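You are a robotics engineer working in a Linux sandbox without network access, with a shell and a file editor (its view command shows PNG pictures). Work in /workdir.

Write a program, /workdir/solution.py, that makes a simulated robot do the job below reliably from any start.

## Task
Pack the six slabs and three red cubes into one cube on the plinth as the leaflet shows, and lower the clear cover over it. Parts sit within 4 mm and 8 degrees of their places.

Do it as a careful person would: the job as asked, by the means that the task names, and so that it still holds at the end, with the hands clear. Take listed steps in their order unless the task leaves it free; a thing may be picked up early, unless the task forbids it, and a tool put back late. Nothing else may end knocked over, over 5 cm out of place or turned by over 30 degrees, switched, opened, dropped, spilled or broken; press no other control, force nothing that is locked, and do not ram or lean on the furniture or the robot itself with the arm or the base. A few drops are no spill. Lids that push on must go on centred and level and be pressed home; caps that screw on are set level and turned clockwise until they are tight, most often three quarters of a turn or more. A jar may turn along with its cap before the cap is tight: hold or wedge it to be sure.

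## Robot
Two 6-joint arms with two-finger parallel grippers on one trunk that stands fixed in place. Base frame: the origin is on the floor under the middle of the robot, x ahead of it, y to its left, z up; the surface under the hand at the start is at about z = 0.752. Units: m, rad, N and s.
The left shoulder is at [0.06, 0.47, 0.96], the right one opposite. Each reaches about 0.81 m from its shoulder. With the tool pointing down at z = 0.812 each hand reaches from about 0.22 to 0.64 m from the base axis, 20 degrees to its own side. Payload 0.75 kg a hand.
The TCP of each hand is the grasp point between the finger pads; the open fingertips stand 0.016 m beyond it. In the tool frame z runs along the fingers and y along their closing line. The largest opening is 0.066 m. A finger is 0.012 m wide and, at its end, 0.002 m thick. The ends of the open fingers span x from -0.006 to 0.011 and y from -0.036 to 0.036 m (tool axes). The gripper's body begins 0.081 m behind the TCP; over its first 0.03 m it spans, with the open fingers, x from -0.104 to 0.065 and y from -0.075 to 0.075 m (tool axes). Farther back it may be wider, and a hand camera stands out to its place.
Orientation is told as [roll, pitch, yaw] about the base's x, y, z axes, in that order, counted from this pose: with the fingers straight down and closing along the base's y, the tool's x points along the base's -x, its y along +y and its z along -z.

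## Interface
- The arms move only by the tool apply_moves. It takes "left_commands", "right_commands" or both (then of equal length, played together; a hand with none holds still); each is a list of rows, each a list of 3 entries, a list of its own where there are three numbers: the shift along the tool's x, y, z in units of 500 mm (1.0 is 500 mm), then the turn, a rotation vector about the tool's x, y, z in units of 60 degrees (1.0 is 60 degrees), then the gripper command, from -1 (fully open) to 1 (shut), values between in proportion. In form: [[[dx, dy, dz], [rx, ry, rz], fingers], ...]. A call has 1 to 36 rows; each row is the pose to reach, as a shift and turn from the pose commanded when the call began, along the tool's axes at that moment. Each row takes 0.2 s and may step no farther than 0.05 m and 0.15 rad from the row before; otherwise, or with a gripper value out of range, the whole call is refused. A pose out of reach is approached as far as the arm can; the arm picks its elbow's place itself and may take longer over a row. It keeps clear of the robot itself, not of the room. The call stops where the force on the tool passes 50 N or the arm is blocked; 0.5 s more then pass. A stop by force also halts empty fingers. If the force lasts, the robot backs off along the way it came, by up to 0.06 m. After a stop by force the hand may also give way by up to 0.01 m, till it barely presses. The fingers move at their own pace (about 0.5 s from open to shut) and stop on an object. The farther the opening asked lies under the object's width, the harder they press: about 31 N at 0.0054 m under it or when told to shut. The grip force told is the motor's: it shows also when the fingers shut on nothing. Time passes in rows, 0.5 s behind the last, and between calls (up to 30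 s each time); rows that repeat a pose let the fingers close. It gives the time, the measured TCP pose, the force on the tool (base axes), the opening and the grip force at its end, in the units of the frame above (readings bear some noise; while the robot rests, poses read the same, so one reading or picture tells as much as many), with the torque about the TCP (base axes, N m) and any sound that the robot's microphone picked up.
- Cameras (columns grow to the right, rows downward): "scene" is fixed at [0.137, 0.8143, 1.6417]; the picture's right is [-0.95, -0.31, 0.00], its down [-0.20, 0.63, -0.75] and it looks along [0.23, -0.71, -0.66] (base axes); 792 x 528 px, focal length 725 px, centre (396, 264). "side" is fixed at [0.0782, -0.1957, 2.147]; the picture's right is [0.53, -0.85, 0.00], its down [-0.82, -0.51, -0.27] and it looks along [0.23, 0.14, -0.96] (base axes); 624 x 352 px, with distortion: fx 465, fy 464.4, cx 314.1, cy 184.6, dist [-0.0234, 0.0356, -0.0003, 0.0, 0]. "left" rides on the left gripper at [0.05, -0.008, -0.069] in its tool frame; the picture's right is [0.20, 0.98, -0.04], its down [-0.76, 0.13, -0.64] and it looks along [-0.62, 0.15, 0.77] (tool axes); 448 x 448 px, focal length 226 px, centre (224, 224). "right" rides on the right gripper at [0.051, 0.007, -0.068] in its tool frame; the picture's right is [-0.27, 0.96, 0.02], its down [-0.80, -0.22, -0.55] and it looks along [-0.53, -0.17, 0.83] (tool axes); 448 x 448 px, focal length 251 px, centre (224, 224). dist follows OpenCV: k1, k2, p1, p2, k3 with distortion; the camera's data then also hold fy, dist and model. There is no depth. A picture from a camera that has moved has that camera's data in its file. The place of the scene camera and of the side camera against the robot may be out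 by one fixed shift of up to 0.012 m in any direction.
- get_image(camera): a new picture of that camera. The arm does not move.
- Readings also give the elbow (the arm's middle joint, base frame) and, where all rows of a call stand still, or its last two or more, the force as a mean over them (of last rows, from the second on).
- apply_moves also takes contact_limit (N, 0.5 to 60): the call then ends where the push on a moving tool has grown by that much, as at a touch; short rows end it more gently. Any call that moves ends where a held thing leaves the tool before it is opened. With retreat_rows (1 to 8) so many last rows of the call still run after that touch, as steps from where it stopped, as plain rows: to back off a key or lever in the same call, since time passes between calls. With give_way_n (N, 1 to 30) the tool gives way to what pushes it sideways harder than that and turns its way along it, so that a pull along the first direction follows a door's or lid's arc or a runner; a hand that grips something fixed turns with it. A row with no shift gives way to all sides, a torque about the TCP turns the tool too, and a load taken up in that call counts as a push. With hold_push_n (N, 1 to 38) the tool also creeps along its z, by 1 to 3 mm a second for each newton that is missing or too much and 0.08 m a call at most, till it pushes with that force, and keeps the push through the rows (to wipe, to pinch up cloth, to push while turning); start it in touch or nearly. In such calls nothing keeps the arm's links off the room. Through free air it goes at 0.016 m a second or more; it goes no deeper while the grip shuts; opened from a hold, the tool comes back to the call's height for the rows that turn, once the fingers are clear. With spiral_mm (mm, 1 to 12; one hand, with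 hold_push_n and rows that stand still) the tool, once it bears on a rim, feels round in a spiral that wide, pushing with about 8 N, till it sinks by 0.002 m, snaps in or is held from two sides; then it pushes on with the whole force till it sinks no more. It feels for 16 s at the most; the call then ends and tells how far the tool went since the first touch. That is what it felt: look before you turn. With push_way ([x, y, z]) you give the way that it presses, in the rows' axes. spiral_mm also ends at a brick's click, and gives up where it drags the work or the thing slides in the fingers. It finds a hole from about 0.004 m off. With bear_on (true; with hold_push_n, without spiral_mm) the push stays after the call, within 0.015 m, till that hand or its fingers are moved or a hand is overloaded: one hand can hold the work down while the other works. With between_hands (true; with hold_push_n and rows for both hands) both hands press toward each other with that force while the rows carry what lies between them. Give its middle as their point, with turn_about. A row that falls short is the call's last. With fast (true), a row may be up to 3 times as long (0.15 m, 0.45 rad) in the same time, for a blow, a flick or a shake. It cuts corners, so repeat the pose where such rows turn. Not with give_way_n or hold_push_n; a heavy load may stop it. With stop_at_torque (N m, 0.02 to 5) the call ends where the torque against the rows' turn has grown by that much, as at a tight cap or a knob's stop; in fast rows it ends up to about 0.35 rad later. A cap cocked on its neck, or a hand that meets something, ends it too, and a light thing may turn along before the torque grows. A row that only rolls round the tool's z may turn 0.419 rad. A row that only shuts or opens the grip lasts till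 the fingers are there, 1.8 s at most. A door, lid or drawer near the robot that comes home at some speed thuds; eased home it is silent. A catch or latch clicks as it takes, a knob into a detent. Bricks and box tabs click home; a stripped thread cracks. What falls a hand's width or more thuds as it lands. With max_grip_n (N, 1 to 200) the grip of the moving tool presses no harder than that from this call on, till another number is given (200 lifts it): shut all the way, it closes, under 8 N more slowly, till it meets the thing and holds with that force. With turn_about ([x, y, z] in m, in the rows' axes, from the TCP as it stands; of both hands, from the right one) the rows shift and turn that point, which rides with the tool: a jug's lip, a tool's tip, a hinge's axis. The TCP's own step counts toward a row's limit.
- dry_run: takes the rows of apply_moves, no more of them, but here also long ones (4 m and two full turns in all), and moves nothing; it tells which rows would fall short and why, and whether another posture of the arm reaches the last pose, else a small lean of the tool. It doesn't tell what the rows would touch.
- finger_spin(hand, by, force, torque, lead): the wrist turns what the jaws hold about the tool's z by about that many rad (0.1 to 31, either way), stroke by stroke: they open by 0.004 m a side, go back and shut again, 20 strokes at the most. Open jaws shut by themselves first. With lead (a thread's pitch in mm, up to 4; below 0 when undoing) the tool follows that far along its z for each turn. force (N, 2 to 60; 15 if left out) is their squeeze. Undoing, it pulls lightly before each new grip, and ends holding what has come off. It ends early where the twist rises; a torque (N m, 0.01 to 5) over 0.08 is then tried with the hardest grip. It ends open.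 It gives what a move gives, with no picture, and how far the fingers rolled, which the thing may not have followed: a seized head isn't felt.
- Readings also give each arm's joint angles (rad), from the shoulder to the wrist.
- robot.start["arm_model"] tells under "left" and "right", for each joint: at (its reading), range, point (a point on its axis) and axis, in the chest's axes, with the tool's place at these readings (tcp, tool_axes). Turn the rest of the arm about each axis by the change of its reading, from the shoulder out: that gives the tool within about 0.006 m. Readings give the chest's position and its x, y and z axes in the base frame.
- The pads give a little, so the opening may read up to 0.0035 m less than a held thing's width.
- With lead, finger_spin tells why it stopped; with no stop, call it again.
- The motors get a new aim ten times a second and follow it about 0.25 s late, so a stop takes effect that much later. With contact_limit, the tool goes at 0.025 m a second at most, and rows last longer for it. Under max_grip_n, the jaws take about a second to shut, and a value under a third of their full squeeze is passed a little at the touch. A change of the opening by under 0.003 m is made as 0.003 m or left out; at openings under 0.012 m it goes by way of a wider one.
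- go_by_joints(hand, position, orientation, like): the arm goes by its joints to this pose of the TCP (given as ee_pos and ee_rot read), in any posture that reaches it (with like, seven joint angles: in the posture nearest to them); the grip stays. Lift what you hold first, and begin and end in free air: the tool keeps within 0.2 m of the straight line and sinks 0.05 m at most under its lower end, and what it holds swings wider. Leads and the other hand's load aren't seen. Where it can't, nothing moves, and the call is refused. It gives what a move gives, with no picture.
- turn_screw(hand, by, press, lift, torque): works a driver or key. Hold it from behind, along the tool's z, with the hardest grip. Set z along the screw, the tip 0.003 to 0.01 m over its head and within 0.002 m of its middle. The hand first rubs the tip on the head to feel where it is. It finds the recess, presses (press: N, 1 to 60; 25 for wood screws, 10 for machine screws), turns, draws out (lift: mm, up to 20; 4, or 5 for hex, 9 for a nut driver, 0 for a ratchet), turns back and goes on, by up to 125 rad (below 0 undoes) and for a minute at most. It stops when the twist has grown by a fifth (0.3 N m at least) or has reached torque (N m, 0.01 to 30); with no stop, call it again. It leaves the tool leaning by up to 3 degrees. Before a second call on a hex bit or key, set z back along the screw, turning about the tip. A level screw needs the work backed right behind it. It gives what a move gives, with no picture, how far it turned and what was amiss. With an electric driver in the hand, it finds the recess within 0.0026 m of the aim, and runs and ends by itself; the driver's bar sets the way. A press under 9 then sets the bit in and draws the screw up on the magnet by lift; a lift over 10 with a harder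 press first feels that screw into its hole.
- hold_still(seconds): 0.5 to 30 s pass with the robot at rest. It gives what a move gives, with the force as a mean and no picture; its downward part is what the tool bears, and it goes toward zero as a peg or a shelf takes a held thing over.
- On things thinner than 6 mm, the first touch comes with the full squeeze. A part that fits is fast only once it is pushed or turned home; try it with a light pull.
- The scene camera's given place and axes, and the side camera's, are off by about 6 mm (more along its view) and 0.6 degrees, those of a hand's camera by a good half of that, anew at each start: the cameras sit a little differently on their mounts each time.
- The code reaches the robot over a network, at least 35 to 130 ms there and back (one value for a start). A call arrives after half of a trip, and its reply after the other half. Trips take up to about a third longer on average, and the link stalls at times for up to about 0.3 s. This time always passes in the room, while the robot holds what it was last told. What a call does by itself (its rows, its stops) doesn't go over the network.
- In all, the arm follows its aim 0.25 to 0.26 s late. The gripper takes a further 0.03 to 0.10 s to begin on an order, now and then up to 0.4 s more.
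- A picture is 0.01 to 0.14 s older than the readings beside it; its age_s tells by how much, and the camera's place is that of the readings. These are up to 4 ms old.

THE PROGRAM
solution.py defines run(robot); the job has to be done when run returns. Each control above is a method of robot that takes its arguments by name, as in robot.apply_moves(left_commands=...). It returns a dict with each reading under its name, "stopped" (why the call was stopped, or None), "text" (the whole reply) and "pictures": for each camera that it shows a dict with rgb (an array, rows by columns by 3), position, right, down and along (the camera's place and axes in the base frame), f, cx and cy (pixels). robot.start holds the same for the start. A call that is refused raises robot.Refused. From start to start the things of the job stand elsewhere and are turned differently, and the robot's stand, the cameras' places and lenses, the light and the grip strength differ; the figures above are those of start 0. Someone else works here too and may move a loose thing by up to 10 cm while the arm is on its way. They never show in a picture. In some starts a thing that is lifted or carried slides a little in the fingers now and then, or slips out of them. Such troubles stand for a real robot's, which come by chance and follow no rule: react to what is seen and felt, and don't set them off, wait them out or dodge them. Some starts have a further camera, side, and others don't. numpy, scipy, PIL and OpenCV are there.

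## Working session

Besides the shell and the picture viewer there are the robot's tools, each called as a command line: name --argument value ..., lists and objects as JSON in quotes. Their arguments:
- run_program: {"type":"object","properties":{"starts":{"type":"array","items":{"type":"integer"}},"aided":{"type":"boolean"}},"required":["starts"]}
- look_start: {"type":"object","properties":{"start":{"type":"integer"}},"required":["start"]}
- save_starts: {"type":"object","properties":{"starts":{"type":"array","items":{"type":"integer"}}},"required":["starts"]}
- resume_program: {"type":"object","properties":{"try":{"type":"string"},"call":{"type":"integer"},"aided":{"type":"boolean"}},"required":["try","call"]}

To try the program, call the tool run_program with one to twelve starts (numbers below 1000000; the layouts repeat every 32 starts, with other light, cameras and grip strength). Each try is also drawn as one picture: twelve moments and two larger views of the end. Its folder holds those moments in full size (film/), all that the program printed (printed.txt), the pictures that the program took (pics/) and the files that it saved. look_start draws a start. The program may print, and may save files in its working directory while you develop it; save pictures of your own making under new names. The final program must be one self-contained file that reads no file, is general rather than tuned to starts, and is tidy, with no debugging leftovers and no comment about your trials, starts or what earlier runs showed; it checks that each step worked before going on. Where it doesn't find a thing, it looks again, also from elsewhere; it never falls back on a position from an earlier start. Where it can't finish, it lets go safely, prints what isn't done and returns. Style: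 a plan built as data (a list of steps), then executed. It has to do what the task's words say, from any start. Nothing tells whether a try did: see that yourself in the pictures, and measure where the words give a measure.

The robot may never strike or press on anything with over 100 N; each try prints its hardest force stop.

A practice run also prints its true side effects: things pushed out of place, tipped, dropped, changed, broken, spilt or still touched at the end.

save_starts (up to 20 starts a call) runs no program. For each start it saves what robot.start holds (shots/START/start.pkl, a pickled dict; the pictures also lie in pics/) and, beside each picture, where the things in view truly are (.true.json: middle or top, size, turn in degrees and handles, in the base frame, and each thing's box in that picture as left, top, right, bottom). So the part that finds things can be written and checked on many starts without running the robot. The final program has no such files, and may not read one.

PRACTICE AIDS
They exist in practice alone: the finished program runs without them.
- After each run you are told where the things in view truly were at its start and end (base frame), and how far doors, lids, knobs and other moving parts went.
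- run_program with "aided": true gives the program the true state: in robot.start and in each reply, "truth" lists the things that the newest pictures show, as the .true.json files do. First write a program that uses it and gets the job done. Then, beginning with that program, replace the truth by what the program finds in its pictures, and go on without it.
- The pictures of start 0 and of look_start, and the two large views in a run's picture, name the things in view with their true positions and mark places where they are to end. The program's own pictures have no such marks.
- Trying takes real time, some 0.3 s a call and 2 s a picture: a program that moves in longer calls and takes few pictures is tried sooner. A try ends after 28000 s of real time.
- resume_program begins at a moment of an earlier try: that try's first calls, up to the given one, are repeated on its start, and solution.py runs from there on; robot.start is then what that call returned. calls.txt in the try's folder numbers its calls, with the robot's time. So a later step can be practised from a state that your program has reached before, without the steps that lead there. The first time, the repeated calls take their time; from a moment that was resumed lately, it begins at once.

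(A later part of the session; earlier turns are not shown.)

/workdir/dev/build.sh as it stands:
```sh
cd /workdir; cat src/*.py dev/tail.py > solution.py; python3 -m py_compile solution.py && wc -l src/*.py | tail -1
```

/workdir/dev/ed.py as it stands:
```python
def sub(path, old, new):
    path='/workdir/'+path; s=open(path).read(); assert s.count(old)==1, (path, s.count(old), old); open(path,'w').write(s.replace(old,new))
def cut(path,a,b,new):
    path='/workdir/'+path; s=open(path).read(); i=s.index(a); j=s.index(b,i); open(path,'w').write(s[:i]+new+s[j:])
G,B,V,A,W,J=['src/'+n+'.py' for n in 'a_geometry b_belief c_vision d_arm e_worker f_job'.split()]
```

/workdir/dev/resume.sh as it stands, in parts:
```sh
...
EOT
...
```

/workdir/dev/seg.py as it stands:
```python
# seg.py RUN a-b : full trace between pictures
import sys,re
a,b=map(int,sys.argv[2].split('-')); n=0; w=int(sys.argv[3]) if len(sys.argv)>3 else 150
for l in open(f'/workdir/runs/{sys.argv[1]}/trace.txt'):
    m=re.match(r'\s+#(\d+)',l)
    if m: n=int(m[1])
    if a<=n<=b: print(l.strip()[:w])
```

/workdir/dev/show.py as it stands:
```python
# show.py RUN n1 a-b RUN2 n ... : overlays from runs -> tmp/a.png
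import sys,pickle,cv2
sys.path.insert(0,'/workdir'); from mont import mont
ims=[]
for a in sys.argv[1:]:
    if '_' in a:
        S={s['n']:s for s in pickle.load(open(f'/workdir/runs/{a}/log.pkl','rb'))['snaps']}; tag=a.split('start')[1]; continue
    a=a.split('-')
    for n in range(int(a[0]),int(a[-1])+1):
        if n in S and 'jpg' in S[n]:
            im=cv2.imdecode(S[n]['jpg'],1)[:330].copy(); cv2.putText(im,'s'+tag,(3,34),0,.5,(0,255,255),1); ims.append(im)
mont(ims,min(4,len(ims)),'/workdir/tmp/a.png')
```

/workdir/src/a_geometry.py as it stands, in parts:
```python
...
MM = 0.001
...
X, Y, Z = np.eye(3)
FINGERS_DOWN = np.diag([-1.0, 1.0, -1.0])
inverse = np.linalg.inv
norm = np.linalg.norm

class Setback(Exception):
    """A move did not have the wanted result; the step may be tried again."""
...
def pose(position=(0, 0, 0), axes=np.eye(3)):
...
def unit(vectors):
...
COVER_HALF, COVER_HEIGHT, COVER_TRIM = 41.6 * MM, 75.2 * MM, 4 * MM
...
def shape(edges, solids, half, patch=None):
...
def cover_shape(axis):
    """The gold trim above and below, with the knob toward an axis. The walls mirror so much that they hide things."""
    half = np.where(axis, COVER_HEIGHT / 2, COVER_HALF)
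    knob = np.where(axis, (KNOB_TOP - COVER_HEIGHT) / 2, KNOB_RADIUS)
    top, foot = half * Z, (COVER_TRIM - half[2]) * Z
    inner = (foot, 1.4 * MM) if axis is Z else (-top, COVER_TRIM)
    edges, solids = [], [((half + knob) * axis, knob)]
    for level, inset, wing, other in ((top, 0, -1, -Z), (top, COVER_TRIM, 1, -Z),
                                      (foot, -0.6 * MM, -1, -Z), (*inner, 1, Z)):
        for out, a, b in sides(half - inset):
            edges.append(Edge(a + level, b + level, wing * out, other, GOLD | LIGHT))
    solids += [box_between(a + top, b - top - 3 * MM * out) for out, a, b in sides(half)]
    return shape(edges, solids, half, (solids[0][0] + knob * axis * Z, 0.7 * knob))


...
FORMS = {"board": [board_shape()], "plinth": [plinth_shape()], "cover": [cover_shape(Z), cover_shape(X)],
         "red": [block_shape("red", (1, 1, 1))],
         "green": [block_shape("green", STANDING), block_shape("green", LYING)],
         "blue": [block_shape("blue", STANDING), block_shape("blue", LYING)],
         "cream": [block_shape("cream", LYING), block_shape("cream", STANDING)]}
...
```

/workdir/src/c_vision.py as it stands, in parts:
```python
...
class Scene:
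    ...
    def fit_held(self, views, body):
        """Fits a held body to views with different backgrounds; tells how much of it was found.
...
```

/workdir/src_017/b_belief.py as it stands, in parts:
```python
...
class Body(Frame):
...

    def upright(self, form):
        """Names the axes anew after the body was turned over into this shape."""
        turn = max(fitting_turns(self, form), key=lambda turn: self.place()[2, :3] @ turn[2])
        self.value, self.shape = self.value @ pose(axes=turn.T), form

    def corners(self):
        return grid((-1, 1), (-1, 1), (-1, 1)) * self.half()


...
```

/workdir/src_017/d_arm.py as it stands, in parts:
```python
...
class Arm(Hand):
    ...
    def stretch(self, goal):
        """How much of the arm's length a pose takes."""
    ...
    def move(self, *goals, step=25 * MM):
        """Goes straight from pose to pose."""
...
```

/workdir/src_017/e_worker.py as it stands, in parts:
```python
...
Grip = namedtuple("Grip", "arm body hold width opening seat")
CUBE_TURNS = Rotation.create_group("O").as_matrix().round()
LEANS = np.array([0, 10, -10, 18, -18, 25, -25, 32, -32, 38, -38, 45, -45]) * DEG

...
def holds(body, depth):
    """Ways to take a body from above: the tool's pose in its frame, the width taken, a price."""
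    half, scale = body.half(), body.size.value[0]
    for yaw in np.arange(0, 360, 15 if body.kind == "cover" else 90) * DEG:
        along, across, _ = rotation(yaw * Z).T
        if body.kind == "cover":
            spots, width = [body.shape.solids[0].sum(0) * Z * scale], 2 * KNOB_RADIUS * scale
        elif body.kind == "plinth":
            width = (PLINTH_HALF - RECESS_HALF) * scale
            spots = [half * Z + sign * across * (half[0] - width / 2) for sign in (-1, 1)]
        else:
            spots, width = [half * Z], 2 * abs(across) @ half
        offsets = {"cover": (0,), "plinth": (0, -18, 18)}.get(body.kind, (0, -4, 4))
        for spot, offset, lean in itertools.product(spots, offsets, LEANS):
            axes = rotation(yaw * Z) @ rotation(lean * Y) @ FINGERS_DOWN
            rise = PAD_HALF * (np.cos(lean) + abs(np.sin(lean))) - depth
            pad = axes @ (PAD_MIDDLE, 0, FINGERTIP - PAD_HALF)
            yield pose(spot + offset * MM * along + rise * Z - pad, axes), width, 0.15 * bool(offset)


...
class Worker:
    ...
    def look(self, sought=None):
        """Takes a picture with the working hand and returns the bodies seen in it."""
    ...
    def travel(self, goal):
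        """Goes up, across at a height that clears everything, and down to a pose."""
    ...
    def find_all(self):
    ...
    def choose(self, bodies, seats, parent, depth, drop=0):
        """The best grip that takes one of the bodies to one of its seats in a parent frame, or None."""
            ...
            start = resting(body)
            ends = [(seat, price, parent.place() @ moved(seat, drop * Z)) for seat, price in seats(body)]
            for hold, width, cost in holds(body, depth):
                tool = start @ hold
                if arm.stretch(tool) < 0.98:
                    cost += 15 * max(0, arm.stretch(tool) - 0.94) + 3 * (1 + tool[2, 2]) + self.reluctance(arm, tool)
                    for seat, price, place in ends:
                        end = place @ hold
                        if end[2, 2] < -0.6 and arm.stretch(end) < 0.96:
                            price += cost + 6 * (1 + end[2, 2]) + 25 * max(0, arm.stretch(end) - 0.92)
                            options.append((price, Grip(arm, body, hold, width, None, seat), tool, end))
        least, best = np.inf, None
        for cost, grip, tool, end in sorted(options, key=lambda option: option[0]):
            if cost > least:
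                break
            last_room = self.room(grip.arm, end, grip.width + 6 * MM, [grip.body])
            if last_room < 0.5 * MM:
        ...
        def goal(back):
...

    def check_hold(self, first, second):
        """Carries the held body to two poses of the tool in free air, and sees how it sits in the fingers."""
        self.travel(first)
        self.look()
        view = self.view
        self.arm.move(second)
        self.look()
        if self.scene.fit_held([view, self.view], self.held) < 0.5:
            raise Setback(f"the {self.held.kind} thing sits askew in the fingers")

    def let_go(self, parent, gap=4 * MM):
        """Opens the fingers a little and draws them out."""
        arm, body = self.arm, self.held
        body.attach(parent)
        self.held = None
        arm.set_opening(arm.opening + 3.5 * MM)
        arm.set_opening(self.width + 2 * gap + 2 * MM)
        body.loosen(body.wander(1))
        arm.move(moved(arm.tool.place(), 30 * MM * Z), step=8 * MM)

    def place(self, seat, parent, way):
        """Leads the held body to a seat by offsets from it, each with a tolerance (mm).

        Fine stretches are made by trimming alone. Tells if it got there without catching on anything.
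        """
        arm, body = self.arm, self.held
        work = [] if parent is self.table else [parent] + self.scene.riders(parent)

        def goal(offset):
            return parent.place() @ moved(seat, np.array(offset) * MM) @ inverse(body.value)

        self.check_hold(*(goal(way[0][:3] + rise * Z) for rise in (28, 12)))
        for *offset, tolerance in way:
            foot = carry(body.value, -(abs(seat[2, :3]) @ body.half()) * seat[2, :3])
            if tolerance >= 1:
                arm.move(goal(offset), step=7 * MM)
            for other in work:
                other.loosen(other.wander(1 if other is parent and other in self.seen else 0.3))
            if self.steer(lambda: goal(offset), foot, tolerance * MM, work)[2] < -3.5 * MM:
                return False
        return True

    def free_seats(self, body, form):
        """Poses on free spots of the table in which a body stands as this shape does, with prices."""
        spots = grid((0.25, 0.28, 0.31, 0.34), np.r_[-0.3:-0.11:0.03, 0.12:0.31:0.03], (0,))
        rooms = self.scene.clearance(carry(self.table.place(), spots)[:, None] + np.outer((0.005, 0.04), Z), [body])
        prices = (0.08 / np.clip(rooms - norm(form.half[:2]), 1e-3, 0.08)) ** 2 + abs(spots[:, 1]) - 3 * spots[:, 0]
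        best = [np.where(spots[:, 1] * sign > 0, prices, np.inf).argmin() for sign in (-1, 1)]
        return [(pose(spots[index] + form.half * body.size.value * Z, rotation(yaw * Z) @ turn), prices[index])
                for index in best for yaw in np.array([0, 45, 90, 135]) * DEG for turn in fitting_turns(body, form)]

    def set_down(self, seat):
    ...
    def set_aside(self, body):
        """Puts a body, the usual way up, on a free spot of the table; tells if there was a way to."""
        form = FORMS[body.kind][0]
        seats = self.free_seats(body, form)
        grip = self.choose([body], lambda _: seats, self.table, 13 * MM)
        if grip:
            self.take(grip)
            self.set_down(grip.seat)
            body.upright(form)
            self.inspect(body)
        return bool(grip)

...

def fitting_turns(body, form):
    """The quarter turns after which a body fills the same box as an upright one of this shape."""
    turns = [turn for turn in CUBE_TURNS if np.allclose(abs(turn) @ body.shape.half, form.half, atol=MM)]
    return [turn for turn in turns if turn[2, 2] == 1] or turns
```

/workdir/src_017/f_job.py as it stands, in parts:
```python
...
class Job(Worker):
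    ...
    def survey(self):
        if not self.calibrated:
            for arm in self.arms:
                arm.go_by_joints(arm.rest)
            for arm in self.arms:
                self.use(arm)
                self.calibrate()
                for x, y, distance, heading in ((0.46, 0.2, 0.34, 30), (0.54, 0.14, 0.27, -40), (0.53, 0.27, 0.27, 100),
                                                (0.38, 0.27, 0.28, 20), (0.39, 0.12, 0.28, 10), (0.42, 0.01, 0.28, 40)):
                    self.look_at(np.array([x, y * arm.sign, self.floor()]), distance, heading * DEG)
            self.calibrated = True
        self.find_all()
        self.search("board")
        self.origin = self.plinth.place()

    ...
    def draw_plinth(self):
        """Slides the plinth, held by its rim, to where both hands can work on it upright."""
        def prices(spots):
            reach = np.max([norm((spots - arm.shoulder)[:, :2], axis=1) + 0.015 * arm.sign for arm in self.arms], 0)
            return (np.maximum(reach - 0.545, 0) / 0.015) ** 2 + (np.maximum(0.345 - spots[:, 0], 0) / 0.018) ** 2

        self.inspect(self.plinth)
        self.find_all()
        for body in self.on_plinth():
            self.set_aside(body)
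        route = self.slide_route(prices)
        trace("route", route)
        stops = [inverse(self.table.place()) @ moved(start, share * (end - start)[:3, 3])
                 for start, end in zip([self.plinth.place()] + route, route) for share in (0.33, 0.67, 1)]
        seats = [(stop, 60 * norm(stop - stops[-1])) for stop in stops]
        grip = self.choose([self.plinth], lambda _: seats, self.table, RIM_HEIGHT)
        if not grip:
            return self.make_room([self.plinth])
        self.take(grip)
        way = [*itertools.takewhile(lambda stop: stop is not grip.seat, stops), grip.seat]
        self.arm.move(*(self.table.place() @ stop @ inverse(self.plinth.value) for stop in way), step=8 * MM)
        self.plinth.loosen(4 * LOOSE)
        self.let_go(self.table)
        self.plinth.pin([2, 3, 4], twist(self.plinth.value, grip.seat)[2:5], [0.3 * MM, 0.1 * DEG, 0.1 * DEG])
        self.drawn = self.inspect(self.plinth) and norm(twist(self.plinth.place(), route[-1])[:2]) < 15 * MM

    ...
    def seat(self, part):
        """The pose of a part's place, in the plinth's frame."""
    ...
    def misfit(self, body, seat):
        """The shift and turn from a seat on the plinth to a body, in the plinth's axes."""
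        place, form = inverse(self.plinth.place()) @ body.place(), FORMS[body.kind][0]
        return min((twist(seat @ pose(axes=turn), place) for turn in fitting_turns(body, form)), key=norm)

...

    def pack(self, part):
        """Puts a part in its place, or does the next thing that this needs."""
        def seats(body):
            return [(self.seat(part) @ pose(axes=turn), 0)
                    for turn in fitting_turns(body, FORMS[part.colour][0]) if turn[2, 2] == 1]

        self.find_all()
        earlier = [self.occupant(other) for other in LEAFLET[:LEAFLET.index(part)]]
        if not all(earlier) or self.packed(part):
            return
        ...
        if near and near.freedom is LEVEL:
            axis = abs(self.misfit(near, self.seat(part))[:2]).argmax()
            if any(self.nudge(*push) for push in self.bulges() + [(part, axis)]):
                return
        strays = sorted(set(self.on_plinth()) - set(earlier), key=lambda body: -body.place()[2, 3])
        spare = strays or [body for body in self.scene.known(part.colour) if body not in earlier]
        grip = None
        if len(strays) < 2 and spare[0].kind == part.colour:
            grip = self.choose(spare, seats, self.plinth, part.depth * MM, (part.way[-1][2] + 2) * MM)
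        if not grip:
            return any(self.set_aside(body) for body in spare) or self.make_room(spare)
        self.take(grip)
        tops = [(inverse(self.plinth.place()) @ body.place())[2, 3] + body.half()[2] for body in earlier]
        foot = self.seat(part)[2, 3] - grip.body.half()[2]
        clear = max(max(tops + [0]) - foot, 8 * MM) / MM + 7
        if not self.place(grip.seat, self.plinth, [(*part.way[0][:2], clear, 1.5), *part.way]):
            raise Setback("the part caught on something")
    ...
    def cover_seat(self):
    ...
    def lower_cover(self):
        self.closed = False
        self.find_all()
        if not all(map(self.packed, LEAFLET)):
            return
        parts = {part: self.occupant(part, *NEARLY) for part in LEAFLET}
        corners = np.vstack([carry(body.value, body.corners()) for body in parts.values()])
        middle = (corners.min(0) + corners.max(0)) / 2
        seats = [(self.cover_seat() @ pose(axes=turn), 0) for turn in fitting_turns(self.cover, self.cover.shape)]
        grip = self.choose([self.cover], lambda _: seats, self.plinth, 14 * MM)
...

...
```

```bash
cd /workdir/dev; export OPENBLAS_NUM_THREADS=1; python3 - <<'EOF'
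from ed import *
sub(G,'''    inner = (foot, 1.4 * MM) if axis is Z else (-top, COVER_TRIM)
''','''    inner, crown = ((foot, 1.4 * MM), knob * Z) if axis is Z else ((-top, COVER_TRIM), knob * (0.3, 0, 0.5))
''')
sub(G,"(solids[0][0] + knob * axis * Z, 0.7 * knob)","(solids[0][0] + crown, 0.7 * knob)")
sub(W,"[body.shape.solids[0].sum(0) * Z * scale]","[body.shape.patch[0] * scale]")
sub(W,'''            yield pose(spot + offset * MM * along + rise * Z - pad, axes), width, 0.15 * bool(offset)
''','''            knob = unit(body.shape.solids[0, 0]) @ axes
            if body.kind != "cover" or abs(knob[1]) < 0.1 and knob[2] < -0.4:
                yield pose(spot + offset * MM * along + rise * Z - pad, axes), width, 0.15 * bool(offset)
''')
sub(W,"if end[2, 2] < -0.6 and arm.stretch(end) < 0.96:",'if end[2, 2] < (-0.4 if body.kind == "cover" else -0.6) and arm.stretch(end) < 0.96:')
cut(W,'\n\ndef fitting_turns','    return [turn for turn in turns','\n@@')
sub(W,'\n@@    return [turn for turn in turns if turn[2, 2] == 1] or turns\n','')
sub(W,'CUBE_TURNS = Rotation.create_group("O").as_matrix().round()\n','')
sub(G,'FINGERS_DOWN = np.diag([-1.0, 1.0, -1.0])\n','FINGERS_DOWN = np.diag([-1.0, 1.0, -1.0])\nCUBE_TURNS = Rotation.create_group("O").as_matrix().round()\n')
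sub(B,'''    def upright(self, form):
''','''    def fitting_turns(self, form):
        """The quarter turns after which the body fills the same room as one of this shape; level ones, if any."""
        turns = [turn for turn in CUBE_TURNS if norm(abs(turn) @ self.shape.half - form.half) < MM
                 and norm(turn @ self.shape.solids[0, 0] - form.solids[0, 0]) < MM]
        return [turn for turn in turns if turn[2, 2] == 1] or turns

    def upright(self, form):
''')
sub(B,"max(fitting_turns(self, form),","max(self.fitting_turns(form),")
sub(W,"for turn in fitting_turns(body, form)]","for turn in body.fitting_turns(form)]")
sub(J,"for turn in fitting_turns(body, form)), key=norm)","for turn in body.fitting_turns(form)), key=norm)")
cut(J,"        def seats(body):\n","        self.find_all()\n        earlier","")
sub(J,"            grip = self.choose(spare, seats, self.plinth, part.depth * MM, (part.way[-1][2] + 2) * MM)",
      "            grip = self.grip_for(spare, self.seat(part), part.depth * MM, (part.way[-1][2] + 2) * MM)")
cut(J,"        seats = [(self.cover_seat() @","        if not grip:","        grip = self.grip_for([self.cover], self.cover_seat(), 14 * MM)\n")
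sub(J,'''    def pack(self, part):
''','''    def grip_for(self, bodies, seat, depth, drop=0):
        """The best grip that takes one of the bodies to a seat on the plinth without turning it over, or None."""
        def seats(body):
            return [(seat @ pose(axes=turn), 0) for turn in body.fitting_turns(FORMS[body.kind][0]) if turn[2, 2] == 1]

        return self.choose(bodies, seats, self.plinth, depth, drop)

    def pack(self, part):
''')
EOF
cd ..; grep -n fitting_turns src/*.py | cut -c1-100; bash dev/resume.sh 017_start131 214
```

```text
src/b_belief.py:132:    def fitting_turns(self, form):
src/b_belief.py:140:        turn = max(self.fitting_turns(form), key=lambda turn: self.place()[2, :3
src/e_worker.py:312:                for index in best for yaw in np.array([0, 45, 90, 135]) * DEG fo
src/f_job.py:154:        return min((twist(seat @ pose(axes=turn), place) for turn in body.fitting_t
src/f_job.py:214:            return [(seat @ pose(axes=turn), 0) for turn in body.fitting_turns(FORM
 1833 total
```

resume_program --try "017_start131" --call 634 --aided true

```text
start 131: the program ran to its end; ended at 1210 s after 208 calls; force stops 0; side effects: none; picture: runs/019_start131/film.png
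truly, at the start (base frame, m): cube puzzle plinth middle [0.408, -0.04, 0.754], turned -165.0 degrees; cream slab middle [0.432, -0.18, 0.765], turned 8.0 degrees; red cube middle [0.477, 0.056, 0.758], turned 150.0 degrees; red cube middle [0.427, 0.2, 0.765], turned 101.0 degrees; green slab middle [0.486, 0.16, 0.777], turned -165.0 degrees; blue slab middle [0.478, 0.215, 0.777], turned 15.0 degrees; cream slab middle [0.406, -0.259, 0.765], turned -58.0 degrees; green slab middle [0.582, 0.136, 0.777], turned 151.0 degrees; blue slab middle [0.561, 0.212, 0.777], turned -119.0 degrees; red cube middle [0.526, 0.119, 0.765], turned -152.0 degrees; clear cover middle [0.539, -0.259, 0.805], turned 39.0 degrees; purple parts board middle [0.475, -0.223, 0.747], turned -94.0 degrees; purple parts board middle [0.506, 0.161, 0.747], turned -88.0 degrees; ell-shaped cube piece middle [0.464, 0.307, 0.751], turned -85.0 degrees; small corner cube piece middle [0.442, 0.385, 0.751], turned -83.0 degrees; left-screw cube piece middle [0.56, 0.298, 0.76], turned 95.0 degrees
truly, at the end (base frame, m): cube puzzle plinth middle [0.39, -0.011, 0.754], turned -165.0 degrees; cream slab middle [0.407, -0.02, 0.775], turned -165.0 degrees; red cube middle [0.374, -0.042, 0.775], turned 105.0 degrees; green slab middle [0.397, 0.016, 0.787], turned -165.0 degrees; blue slab middle [0.364, -0.005, 0.787], turned -165.0 degrees; cream slab middle [0.376, -0.002, 0.825], turned 15.0 degrees; green slab middle [0.386, -0.039, 0.812], turned -165.0 degrees; blue slab middle [0.419, -0.017, 0.812], turned 15.0 degrees; red cube middle [0.409, 0.019, 0.825], turned -75.0 degrees; clear cover middle [0.391, -0.012, 0.819], turned -75.0 degrees; small corner cube piece middle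 [0.442, 0.385, 0.751], turned -83.0 degrees; zigzag cube piece middle [0.458, 0.481, 0.751], turned -99.0 degrees; ell-shaped cube piece middle [0.464, 0.307, 0.751], turned -85.0 degrees; cherry puzzle frame middle [0.547, -0.424, 0.778], turned -7.0 degrees; teal small triangle middle [0.442, 0.585, 0.745], turned -81.0 degrees; upper cherry bar middle [0.547, -0.428, 0.766], turned 38.0 degrees
truly, parts that move: sliding lid of the secret box slides from 0 (shut) to 67 (open) mm: 0 at the start, 0 to 0 on the way, 0 at the end
done 71 260MB The cube is packed and covered.
```

```bash
cd /workdir; python3 dev/sum.py 019_start131 | cut -c1-150; python3 dev/seg.py 019_start131 1-26 130 | cut -c1-130
```

```text
#0 STEP lower the cover over the cube call 3
  grip right cover [533.2 -251.4 847.9] lean 10 -10 w [24.7 38.7] cost 0.1
#1 SETBACK: the cover thing is no longer where it was
#1 STEP lower the cover over the cube call 8
  SEEN [354.4 13.0] .. cr[-0.6 1.9 0.9] y-1 gr[-0.4 1.1 -0.0] y-1 bl[0.0 -0.3 0.5] y-1 re[0.5 1.0 0.1]
  TRUE [355.0 15.0] .. gr[0.2 0.4 -0.7] bl[0.3 -1.0 -0.7] re[0.8 0.3 -0.3]
  no grip
  grip right cover [486.8 -198.5 797.1] lean 45 45 w [24.7 38.7] cost 6.2
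   hold cover 0.38>0.63 [ 4.3  1.9 -3.6 -0.5 -0.3 -0.2]
#29 STEP lower the cover over the cube call 90
  grip right cover [282.1 -150.8 781.9] lean 10 -10 w [24.7 38.7] cost 0.1
   hold cover 0.93>0.93 [-0.2 -0.1 -0.3  0.1 -0.2  0.2]
  SEEN [351.7 12.3] .. cr[0.9 0.5 0.9] y-1 gr[0.6 0.2 0.1] t1 bl[1.0 -1.0 0.5] y-1 re[0.6 0.0 0.0] co[1.3 -0.6 0.5]
  TRUE [355.0 15.0] .. gr[-1.0 -0.3 -0.7] y1 bl[-0.6 -0.7 -0.7] y1 re[-2.6 -0.9 -0.3] y2 co[-1.5 -1.7 -0.6] y2
#51 STEP push the plinth back to where it stood call 141
   shove left cover [ 10.3 -35.5  -0. ] -0.7683947497640499 0.024 [ 11.2 -40.8 -90.6]
  SEEN [362.4 -20.5] .. cr[-0.3 -0.2 0.8] gr[0.0 0.5 0.1] t1 bl[-0.2 0.2 0.4] re[-0.9 -0.2 0.0] co[-0.6 -1.9 0.3]
  TRUE [364.0 -18.0] .. gr[-0.5 -0.3 -0.7] bl[-0.6 -0.2 -0.7] re[-1.9 -0.3 -0.3] co[-1.7 -2.6 -0.6]
#56 STEP push the plinth back to where it stood call 161
   shove left cover [41.5 11.2  0. ] 0.16902867304358035 0.012 [ 40.7  11.3 -90.6]
  SEEN [390.0 -12.7] .. cr[0.8 -0.3 0.8] gr[0.6 0.3 0.1] y-1 t1 bl[0.0 -0.2 0.4] y-1 re[-0.1 -0.8 0.1] co[2.2 -1.7 0.4]
  TRUE [390.0 -11.0] .. gr[1.5 -0.9 -0.7] bl[1.3 -0.7 -0.7] re[1.0 -1.1 -0.3] co[3.6 -2.0 -0.6]
#60 STEP centre the cover call 178
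  grip left cover [392.5 -13.8 805.4] lean 10 10 w [24.7 38.7] cost 0.1
   hold cover 0.98>0.98 [-0.1 -0.2 -0.   0.  -0.1  0.1]
  SEEN [389.7 -12.6] .. cr[0.9 -0.5 0.8] gr[0.9 0.1 0.1] bl[0.2 -0.4 0.4] re[0.2 -1.0 0.2] co[0.1 -0.7 0.3] t1
  TRUE [390.0 -11.0] .. gr[1.5 -0.9 -0.7] bl[1.3 -0.7 -0.7] re[1.0 -1.1 -0.2] co[0.7 -1.2 -0.6]
#71 The cube is packed and covered.
#1 c7 r k13 co9/1 bo5/7 | bo4/7 | AGAIN cover 0.94/0.00>0.00/0
Setback in 'lower the cover over the cube': the cover thing is no longer where it was
STEP lower the cover over the cube call 8 k 1.048
#2 c12 r k13 bl7/9 gr6/9 pl2/9 co5/2 cr10/9 re10/9 bo6/9 | bl7/9 gr6/9 pl2/9 cr10/9 re10/9 bo6/9
#3 c14 r k13 bl6/9 gr7/9 pl2/9 cr9/7 re7/7 bo4/9 bo4/9
#4 c16 r k13 bl6/9 gr10/9 pl2/9 cr9/9 re6/8 bo6/9 bo0/9
SEEN [354.4 13.0] cr[0.1 0.0 0.8] y-0 t0 re[0.7 -0.1 0.4] y-0 t0 re[0.0 -0.0 0.0] y0 t0 gr[-0.1 0.3 0.6] y0 t0 bl[0.0 -0.2 0.2] y0
TRUE [355.0 15.0] cr[-0.2 0.2 0.0] y0 t0 re[0.2 -0.6 0.0] y0 t0 gr[0.0 0.6 -0.5] y0 t0 bl[0.4 -0.2 -0.5] y0 t0 cr[0.4 0.8 -0.3] y-
#5 c19 r k13 pl1/6 co9/1 bo3/9 bo4/8 | pl1/6 bo3/9 bo4/8 | AGAIN cover 0.95/0.00>0.00/0
#6 c21 r k13 co9/2 bo3/9 | bo2/9 | AGAIN cover 0.95/0.00>0.00/0
#7 c24 r k12 bo5/9
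#8 c27 r k12 bo6/9
#9 c30 r k12 bo5/8
#10 c33 r k12 bo7/8 bo4/8 | F:cov6/77/10
#11 c36 r k12 bo5/9
#12 c39 r k12 bo6/9
#13 c42 r k12 bo2/9
#14 c45 r k12 bo2/8 bo5/9
#15 c48 r k12 bo5/9
#16 c52 r k13 gr5/9 pl2/9 bo2/9 bo8/9 | F:cov8/85/14 | P1.0,0.77,12
#17 c55 r k13 gr5/9 pl2/9 co10/7 re4/7 bo3/8 bo5/9
#18 c57 r k13 pl1/9 co10/6 bo10/8 bo4/9
no grip
grip right cover [486.8 -198.5 797.1] lean 45 45 w [24.7 38.7] cost 6.2
#19 c61 r k13 co9/6 bo7/9
#20 c64 r k13 co7/6 bo6/8
miss [0.7 -1.2 0.8] [-0.4 -0.4 0.0]
#21 c66 r k13 co6/4 bo6/7 | bo6/7
miss [0.2 -1.2 0.4] [-0.3 -0.3 -0.2]
gripped [24.7 24.1]
#22 c70 r k13 bo2/7
#23 c72 r k13 bo2/7
hold cover 0.38>0.63 [ 4.3  1.9 -3.6 -0.5 -0.3 -0.2]
#24 c74 r k13 bo2/7
miss [1.0 3.1 2.9] [0.6 0.2 -0.2] held [-33.2 1.5 47.5] [-39.8 -0.3]
#25 c76 r k13 bo2/7
miss [-1.2 -0.6 -6.5] [-0.3 0.3 -0.3] held [-33.2 1.5 47.5] [-39.8 -0.3]
#26 c78 r k13 bo2/7
miss [-0.6 -1.0 -6.5] [-0.4 0.0 -0.1] held [-33.2 1.5 47.5] [-39.8 -0.3]
```

```bash
cd /workdir; python3 dev/show.py 019_start131 18 20 21 23
```

```text
(no output)
```

View /workdir/tmp/a.png

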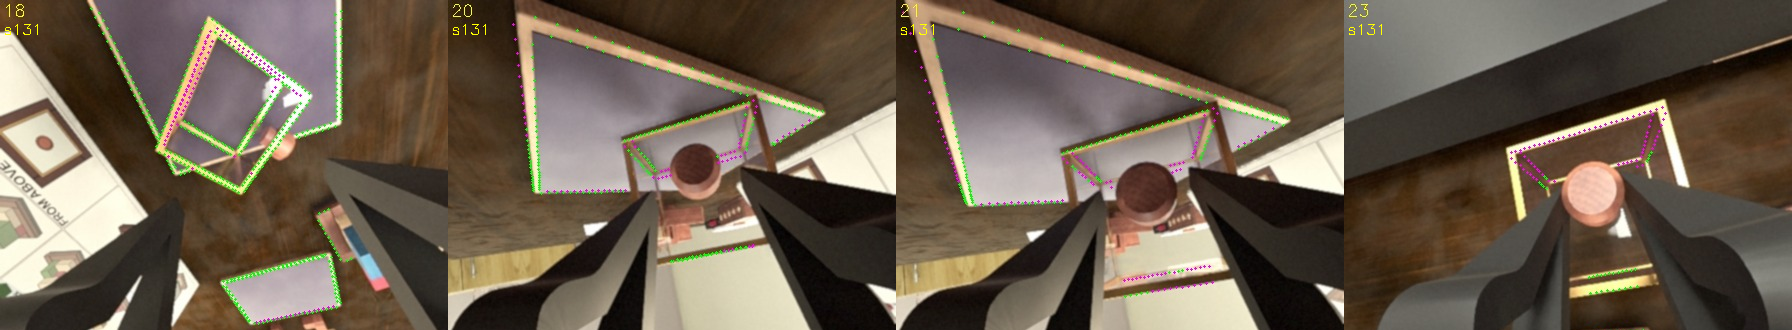

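```bash
cd /workdir/dev; export OPENBLAS_NUM_THREADS=1; python3 - <<'EOF'
from ed import *
cut(B,"    def upright(self, form):","    def corners",'''    def upright(self, form, seat):
        """Names the axes anew for a seat in which the body has this shape; returns the seat in those axes."""
        turn = pose(axes=max(self.fitting_turns(form), key=lambda turn: seat[2, :3] @ turn[2]).T)
        self.value, self.shape = self.value @ turn, form
        return seat @ turn

''')
sub(W,'''            self.set_down(grip.seat)
            body.upright(form)
''','''            self.set_down(body.upright(form, grip.seat))
''')
cut(W,"    def check_hold","    def let_go",'''    def sits_well(self, first, second):
        """Carries the held body to two poses of the tool in free air, and sees how it sits in the fingers."""
        self.travel(first)
        self.look()
        view = self.view
        self.arm.move(second)
        self.look()
        return self.scene.fit_held([view, self.view], self.held) > 0.5

''')
sub(W,'''        self.check_hold(*(goal(way[0][:3] + rise * Z) for rise in (28, 12)))
''','''        if not self.sits_well(*(goal(way[0][:3] + rise * Z) for rise in (28, 12))) and work:
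            raise Setback(f"the {body.kind} thing sits askew in the fingers")
''')
EOF
cd ..; for s in 128 132 137; do n=$(python3 dev/sum.py 017_start$s | grep SETBACK | head -1 | cut -d' ' -f1 | tr -d '#'); python3 dev/seg.py 017_start$s $((n-4))-$((n+3)) 150; echo; done | cut -c1-150
```

```text
#21 c92 l k13 gr10/9 gr10/9 pl9/9 cr3/9 re5/9 re10/9 bo4/9 bo1/9
STEP pack the cream part at cell (1, 0, 0) call 92 k 1.026
grip right cream [420.0 -236.0 775.1] lean 10 -10 w [48.9 62.9] cost 0.4
#22 c96 r k13 co9/7 cr10/9 cr4/9 bo4/9
#23 c99 r k13 co9/7 cr10/0 cr1/9 bo3/8 | co9/7 cr1/9 bo3/9 | AGAIN cream 1.00/0.00>0.00/0
#24 c100 r k13 co9/7 cr10/0 cr1/9 bo3/9 | co9/7 cr1/9 bo3/9 | AGAIN cream 1.00/0.00>0.00/0
#25 c101 r k13 co9/7 cr10/0 cr1/9 bo3/9 | co9/7 cr1/9 bo3/9 | AGAIN cream 1.00/0.00>0.00/0
Setback in 'pack the cream part at cell (1, 0, 0)': the work is not where it was
STEP pack the cream part at cell (1, 0, 0) call 101 k 1.026
#26 c105 r k13 co9/8 cr10/0 cr10/9 bo4/9 | co9/8 cr10/9 bo4/9 | AGAIN cream 1.00/0.00>1.00/4
#27 c107 r k13 gr7/9 gr10/9 co6/9 cr10/9 cr10/9 bo2/7 bo5/9
grip right cream [428.4 -206.6 776.2] lean 10 -10 w [48.9 62.9] cost 0.1
#28 c110 r k13 co7/8 cr10/9 cr5/9 bo5/9

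#16 c71 r k13 bl5/9 bl5/9 gr2/9 pl10/9 co0/9 cr2/9 cr6/9 re10/9 re10/9 bo3/9 bo1/9
route [455.2 68.1] [341.2 20.1] [341.2 20.1]
grip left plinth [455.2 68.1 756.4] lean 0 -0 w [18.1 32.1] cost 0.3
#17 c76 l k13 bl1/9 pl7/9 re3/9 bo2/9
#18 c79 l k13 pl5/0 bo1/9 | bo1/9 | AGAIN plinth 0.59/0.00>0.00/0
#19 c80 l k13 pl5/0 bo1/9 | bo1/9 | AGAIN plinth 0.58/0.00>0.00/0
#20 c81 l k13 pl5/0 bo1/9 | bo1/9 | AGAIN plinth 0.58/0.00>0.00/0
Setback in 'draw the plinth into reach': the work is not where it was
STEP draw the plinth into reach call 81 k 0.972
#21 c85 l k13 bl1/9 gr3/9 pl9/0 cr6/9 re4/9 bo2/9 bo1/9 | bl1/9 gr3/9 cr6/9 re4/9 bo2/9 bo1/9 | AGAIN plinth 0.93/0.00>0.00/0
#22 c87 l k13 pl9/1 co8/8 cr10/9 cr10/9 bo0/8 bo4/9 | co8/7 cr10/9 cr10/9 bo0/8 bo4/9 | AGAIN plinth 0.93/0.00>0.00/0
#23 c89 l k13 pl9/0 cr6/9 cr3/9 re7/9 bo0/9 bo2/9 | cr6/9 cr3/9 re7/9 bo0/9 bo2/9 | AGAIN plinth 0.92/0.00>0.00/0

#16 c72 l k13 gr4/9 pl10/9 co0/9 cr10/9 re10/9 bo1/9 bo3/9
route [492.8 -40.6] [330.8 13.4] [330.8 13.4]
grip right plinth [492.8 -40.6 764.9] lean 0 -0 w [18.1 32.1] cost 0.4
#17 c77 r k13 pl8/8 co6/6 cr8/9 cr10/9 bo3/9
#18 c80 r k13 pl5/0 co0/3 cr1/7 cr10/9 bo1/9 | cr1/8 cr10/9 bo1/9 | AGAIN plinth 0.59/0.00>0.00/0
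#19 c81 r k13 pl5/2 co0/2 cr1/8 cr10/9 bo1/9 | cr1/8 cr10/9 bo1/9 | AGAIN plinth 0.58/0.00>0.00/0
#20 c82 r k13 pl5/2 co0/2 cr1/9 cr10/9 bo1/9 | cr1/8 cr10/9 bo1/9 | AGAIN plinth 0.58/0.00>0.00/0
Setback in 'draw the plinth into reach': the work is not where it was
STEP draw the plinth into reach call 82 k 0.971
#21 c86 r k13 pl10/2 co9/8 cr10/9 cr10/9 bo4/9 | co9/8 cr10/9 cr10/9 bo4/9 | AGAIN plinth 1.00/0.00>0.00/0
#22 c88 r k13 bl2/9 pl9/1 co2/9 cr8/9 re7/9 bo2/9 bo2/9 | bl2/9 co2/9 cr8/9 re7/9 bo2/9 bo2/9 | AGAIN plinth 0.98/0.00>0.00/0
#23 c90 r k13 bl10/9 gr5/9 gr6/9 pl9/1 cr2/9 re10/9 bo5/9 bo1/9 | bl10/9 gr5/9 gr6/9 cr2/9 re10/9 bo5/9 bo1/9 | AGAIN plinth 0.99/0.00>0.00/0
```

```bash
cd /workdir; python3 dev/seg.py 017_start131 42-55 140 | cut -c1-140;  python3 dev/sum.py 017_start131 54 100 | cut -c1-140; python3 dev/sum.py 017_start128 205 | cut -c1-150
```

```text
#42 c167 r k13 bl2/9 gr8/9 gr2/9 pl9/9 co2/9 cr10/9 re10/9 re10/9 bo4/9 bo2/9
#43 c169 r k13 bl6/9 pl9/8 re10/9 re8/9 bo4/9
STEP pack the cream part at cell (1, 0, 0) call 169 k 1.051
grip right cream [430.3 -181.8 766.7] lean 10 -10 w [50.0 64.0] cost 0.1
#44 c172 r k13 pl3/8 cr10/9 cr6/9 bo3/9
#45 c175 r k13 pl1/7 cr10/9 cr2/9 bo1/8
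miss [-1.6 0.4 0.2] [-0.1 0.5 -0.2]
#46 c177 r k13 pl0/8 cr9/9 bo1/6
miss [-1.2 -0.1 -0.0] [-0.3 0.5 -0.1]
gripped [50.0 48.8]
#47 c180 r k13 gr3/8 pl4/9 re8/9 re10/7 bo1/9
#48 c182 r k13 pl4/9 re6/9 re10/9 bo1/9
hold cream 1.00>1.00 [-1.  -0.4 -0.4  0.3 -0.6  0. ]
#49 c184 r k13 pl4/9 re4/9 re10/9 bo0/9
miss [-1.4 0.5 -0.4] [0.1 0.4 0.0] held [3.7 -0.7 14.1] [-9.3 -0.4]
#50 c186 r k13 bl2/1 pl5/9 re3/8 re10/9 bo0/9 | pl5/9 re3/8 re10/9 bo0/9
miss [1.0 1.6 1.7] [0.2 0.0 -0.5] held [3.7 -0.7 14.1] [-9.3 -0.4]
#51 c188 r k13 pl5/9 re3/8 re10/9 bo0/9
miss [0.8 1.2 1.7] [0.2 0.1 -0.5] held [3.7 -0.7 14.1] [-9.3 -0.4]
#52 c190 r k13 pl4/9 re4/8 re10/9 bo0/9
miss [-0.8 -2.8 -6.2] [-0.5 0.3 -0.2] held [3.7 -0.7 14.1] [-9.3 -0.4]
#53 c192 r k13 pl4/9 re4/8 re10/9 bo0/9
miss [-1.1 -3.5 -6.1] [-0.7 0.2 -0.0] held [3.7 -0.7 14.1] [-9.3 -0.4]
#54 c194 r k13 pl4/8 re3/8 re10/9 bo0/9
miss [-1.3 -3.2 -5.8] [-0.7 0.2 0.3] held [3.7 -0.7 14.1] [-9.3 -0.4]
Setback in 'pack the cream part at cell (1, 0, 0)': the part caught on something
STEP pack the cream part at cell (1, 0, 0) call 194 k 1.052
#55 c197 r k13 pl0/9
#54 SETBACK: the part caught on something
#54 STEP cream (1, 0, 0) call 194
   hold cream 0.22>0.98 [0.8 0.1 4.9 0.2 0.1 0. ]
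  grip right cream [280.5 -149.7 754.8] lean 10 10 w [50.0 64.0] cost 0.1
   hold cream 0.90>0.90 [-0.3 -1.1 -0.7 -0.  -0.4  0.1]
  SEEN [351.8 15.1] cr[0.1 0.0 0.7]
  TRUE [353.0 17.0] cr[0.5 -1.0 -0.0]
#73 STEP red (0, 0, 0) call 249
  grip left red [425.2 199.2 764.9] lean 0 0 w [24.8 38.8] cost 0.3
   hold red 1.00>1.00 [-0.5 -0.5  0.1 -0.4  0.9  0.1]
  SEEN [351.8 15.2] cr[0.3 -0.3 0.9] re[0.7 -0.2 0.2]
  TRUE [353.0 17.0] cr[0.7 0.0 -0.0] re[1.2 -0.7 -0.0]
#91 STEP red (1, 1, 1) call 296
  grip right red [475.5 54.8 758.7] lean 30 0 w [24.8 38.8] cost 1.1
   hold red 0.98>0.98 [-0.8 -1.2  0.1 -0.2 -1.2 -0. ]
  SEEN [392.7 19.1] .. cr[0.8 -0.7 0.9] gr[0.9 0.1 0.4] bl[0.7 -0.2 0.7] y-1 re[0.1 -0.7 0.6] co[2.4 -0.3 0.0] t1
  TRUE [396.0 21.0] .. cr[1.3 -1.2 0.5] gr[1.5 -1.5 0.8] bl[1.7 -0.5 0.8] re[1.5 -1.2 0.5] co[3.1 -0.7 0.0]
#206 STEP push the plinth back to where it stood call 591
   shove right cover [60.8 -4.7 -0. ] -0.6489541065363769 0.012 [ 42.1  -3.7 -90.6]
  SEEN [434.5 15.9] .. cr[1.2 -0.3 0.9] gr[1.3 0.5 0.4] bl[0.8 -0.7 0.7] y-1 re[0.4 -0.4 0.6] co[2.5 0.1 -0.0] t1
  TRUE [439.0 18.0] .. cr[0.5 -1.1 0.5] gr[1.0 -1.3 0.8] bl[0.5 -1.0 0.8] re[0.9 -0.7 0.5] co[2.1 -0.9 0.0]
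#210 STEP push the plinth back to where it stood call 609
   shove left cover [ -2.2 -30.9  -0. ] -0.9678052917900333 0.012 [ -3.7 -42.1 -90.6]
  SEEN [433.6 2.0] .. cr[0.9 -0.8 0.8] gr[1.0 -0.5 0.4] bl[0.6 -0.8 0.7] y-1 re[0.3 -1.5 0.7] co[2.3 -2.8 -0.0] y-1 t1
  TRUE [438.0 3.0] .. cr[1.2 -0.2 0.5] gr[0.4 -0.6 0.8] bl[0.7 -0.6 0.8] re[0.5 -0.3 0.5] co[2.2 -1.8 0.0]
#214 STEP push the plinth back to where it stood call 627
   shove left cover [54.8 -4.4  0. ] -0.47880420037530447 0.012 [ 42.1  -4.1 -90.6]
  SEEN [473.4 -1.9] .. cr[0.7 -0.7 0.9] gr[1.0 -0.8 0.4] bl[0.4 -0.8 0.7] y-1 re[0.2 -1.2 0.7] co[2.4 -2.6 -0.1] t1
  TRUE [477.0 -1.0] .. cr[0.8 -0.6 0.5] gr[1.2 -0.0 0.8] bl[1.1 0.3 0.8] re[0.7 -0.3 0.5] co[3.2 -1.6 0.0]
#218 STEP centre the cover call 644
  grip left cover [475.4 -4.9 815.3] lean 25 -25 w [24.1 38.1] cost 0.8
   hold cover 0.99>0.99 [-0.   0.  -0.6 -0.2 -0.1  0.2]
  SEEN [472.0 -2.3] .. cr[1.5 -0.5 0.8] gr[1.4 -0.7 0.4] bl[1.1 -0.2 0.7] y-1 re[0.5 -1.1 0.8] co[2.2 -2.3 -0.0] t1
  TRUE [477.0 -1.0] .. cr[0.8 -0.6 0.5] gr[1.3 -1.0 0.8] y1 bl[1.2 -0.7 0.8] y1 re[0.7 -0.3 0.5] y1 co[1.2 -1.9 0.0]
#228 STEP centre the cover call 670
  grip left cover [473.9 -5.0 815.3] lean 25 -25 w [24.1 38.1] cost 0.8
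   hold cover 0.98>0.98 [ 1.  -0.9 -0.6 -0.2  0.  -0.2]
  SEEN [472.0 -2.1] .. cr[1.0 -0.6 0.8] gr[1.2 -0.7 0.4] t1 bl[1.2 -0.3 0.7] re[0.5 -0.4 0.8] co[0.8 -1.4 -0.1] t1
  TRUE [477.0 -1.0] .. cr[0.8 -0.6 0.5] y1 gr[1.3 -1.0 0.8] y1 bl[1.2 -0.7 0.8] y1 re[0.7 -0.3 0.5] y1 co[0.1 -1.0 0.0] y1
#241 The cube is packed and covered.
```

```bash
cd /workdir && bash dev/build.sh && rm -rf src_020 && cp -r src src_020
```

```text
 1833 total
```

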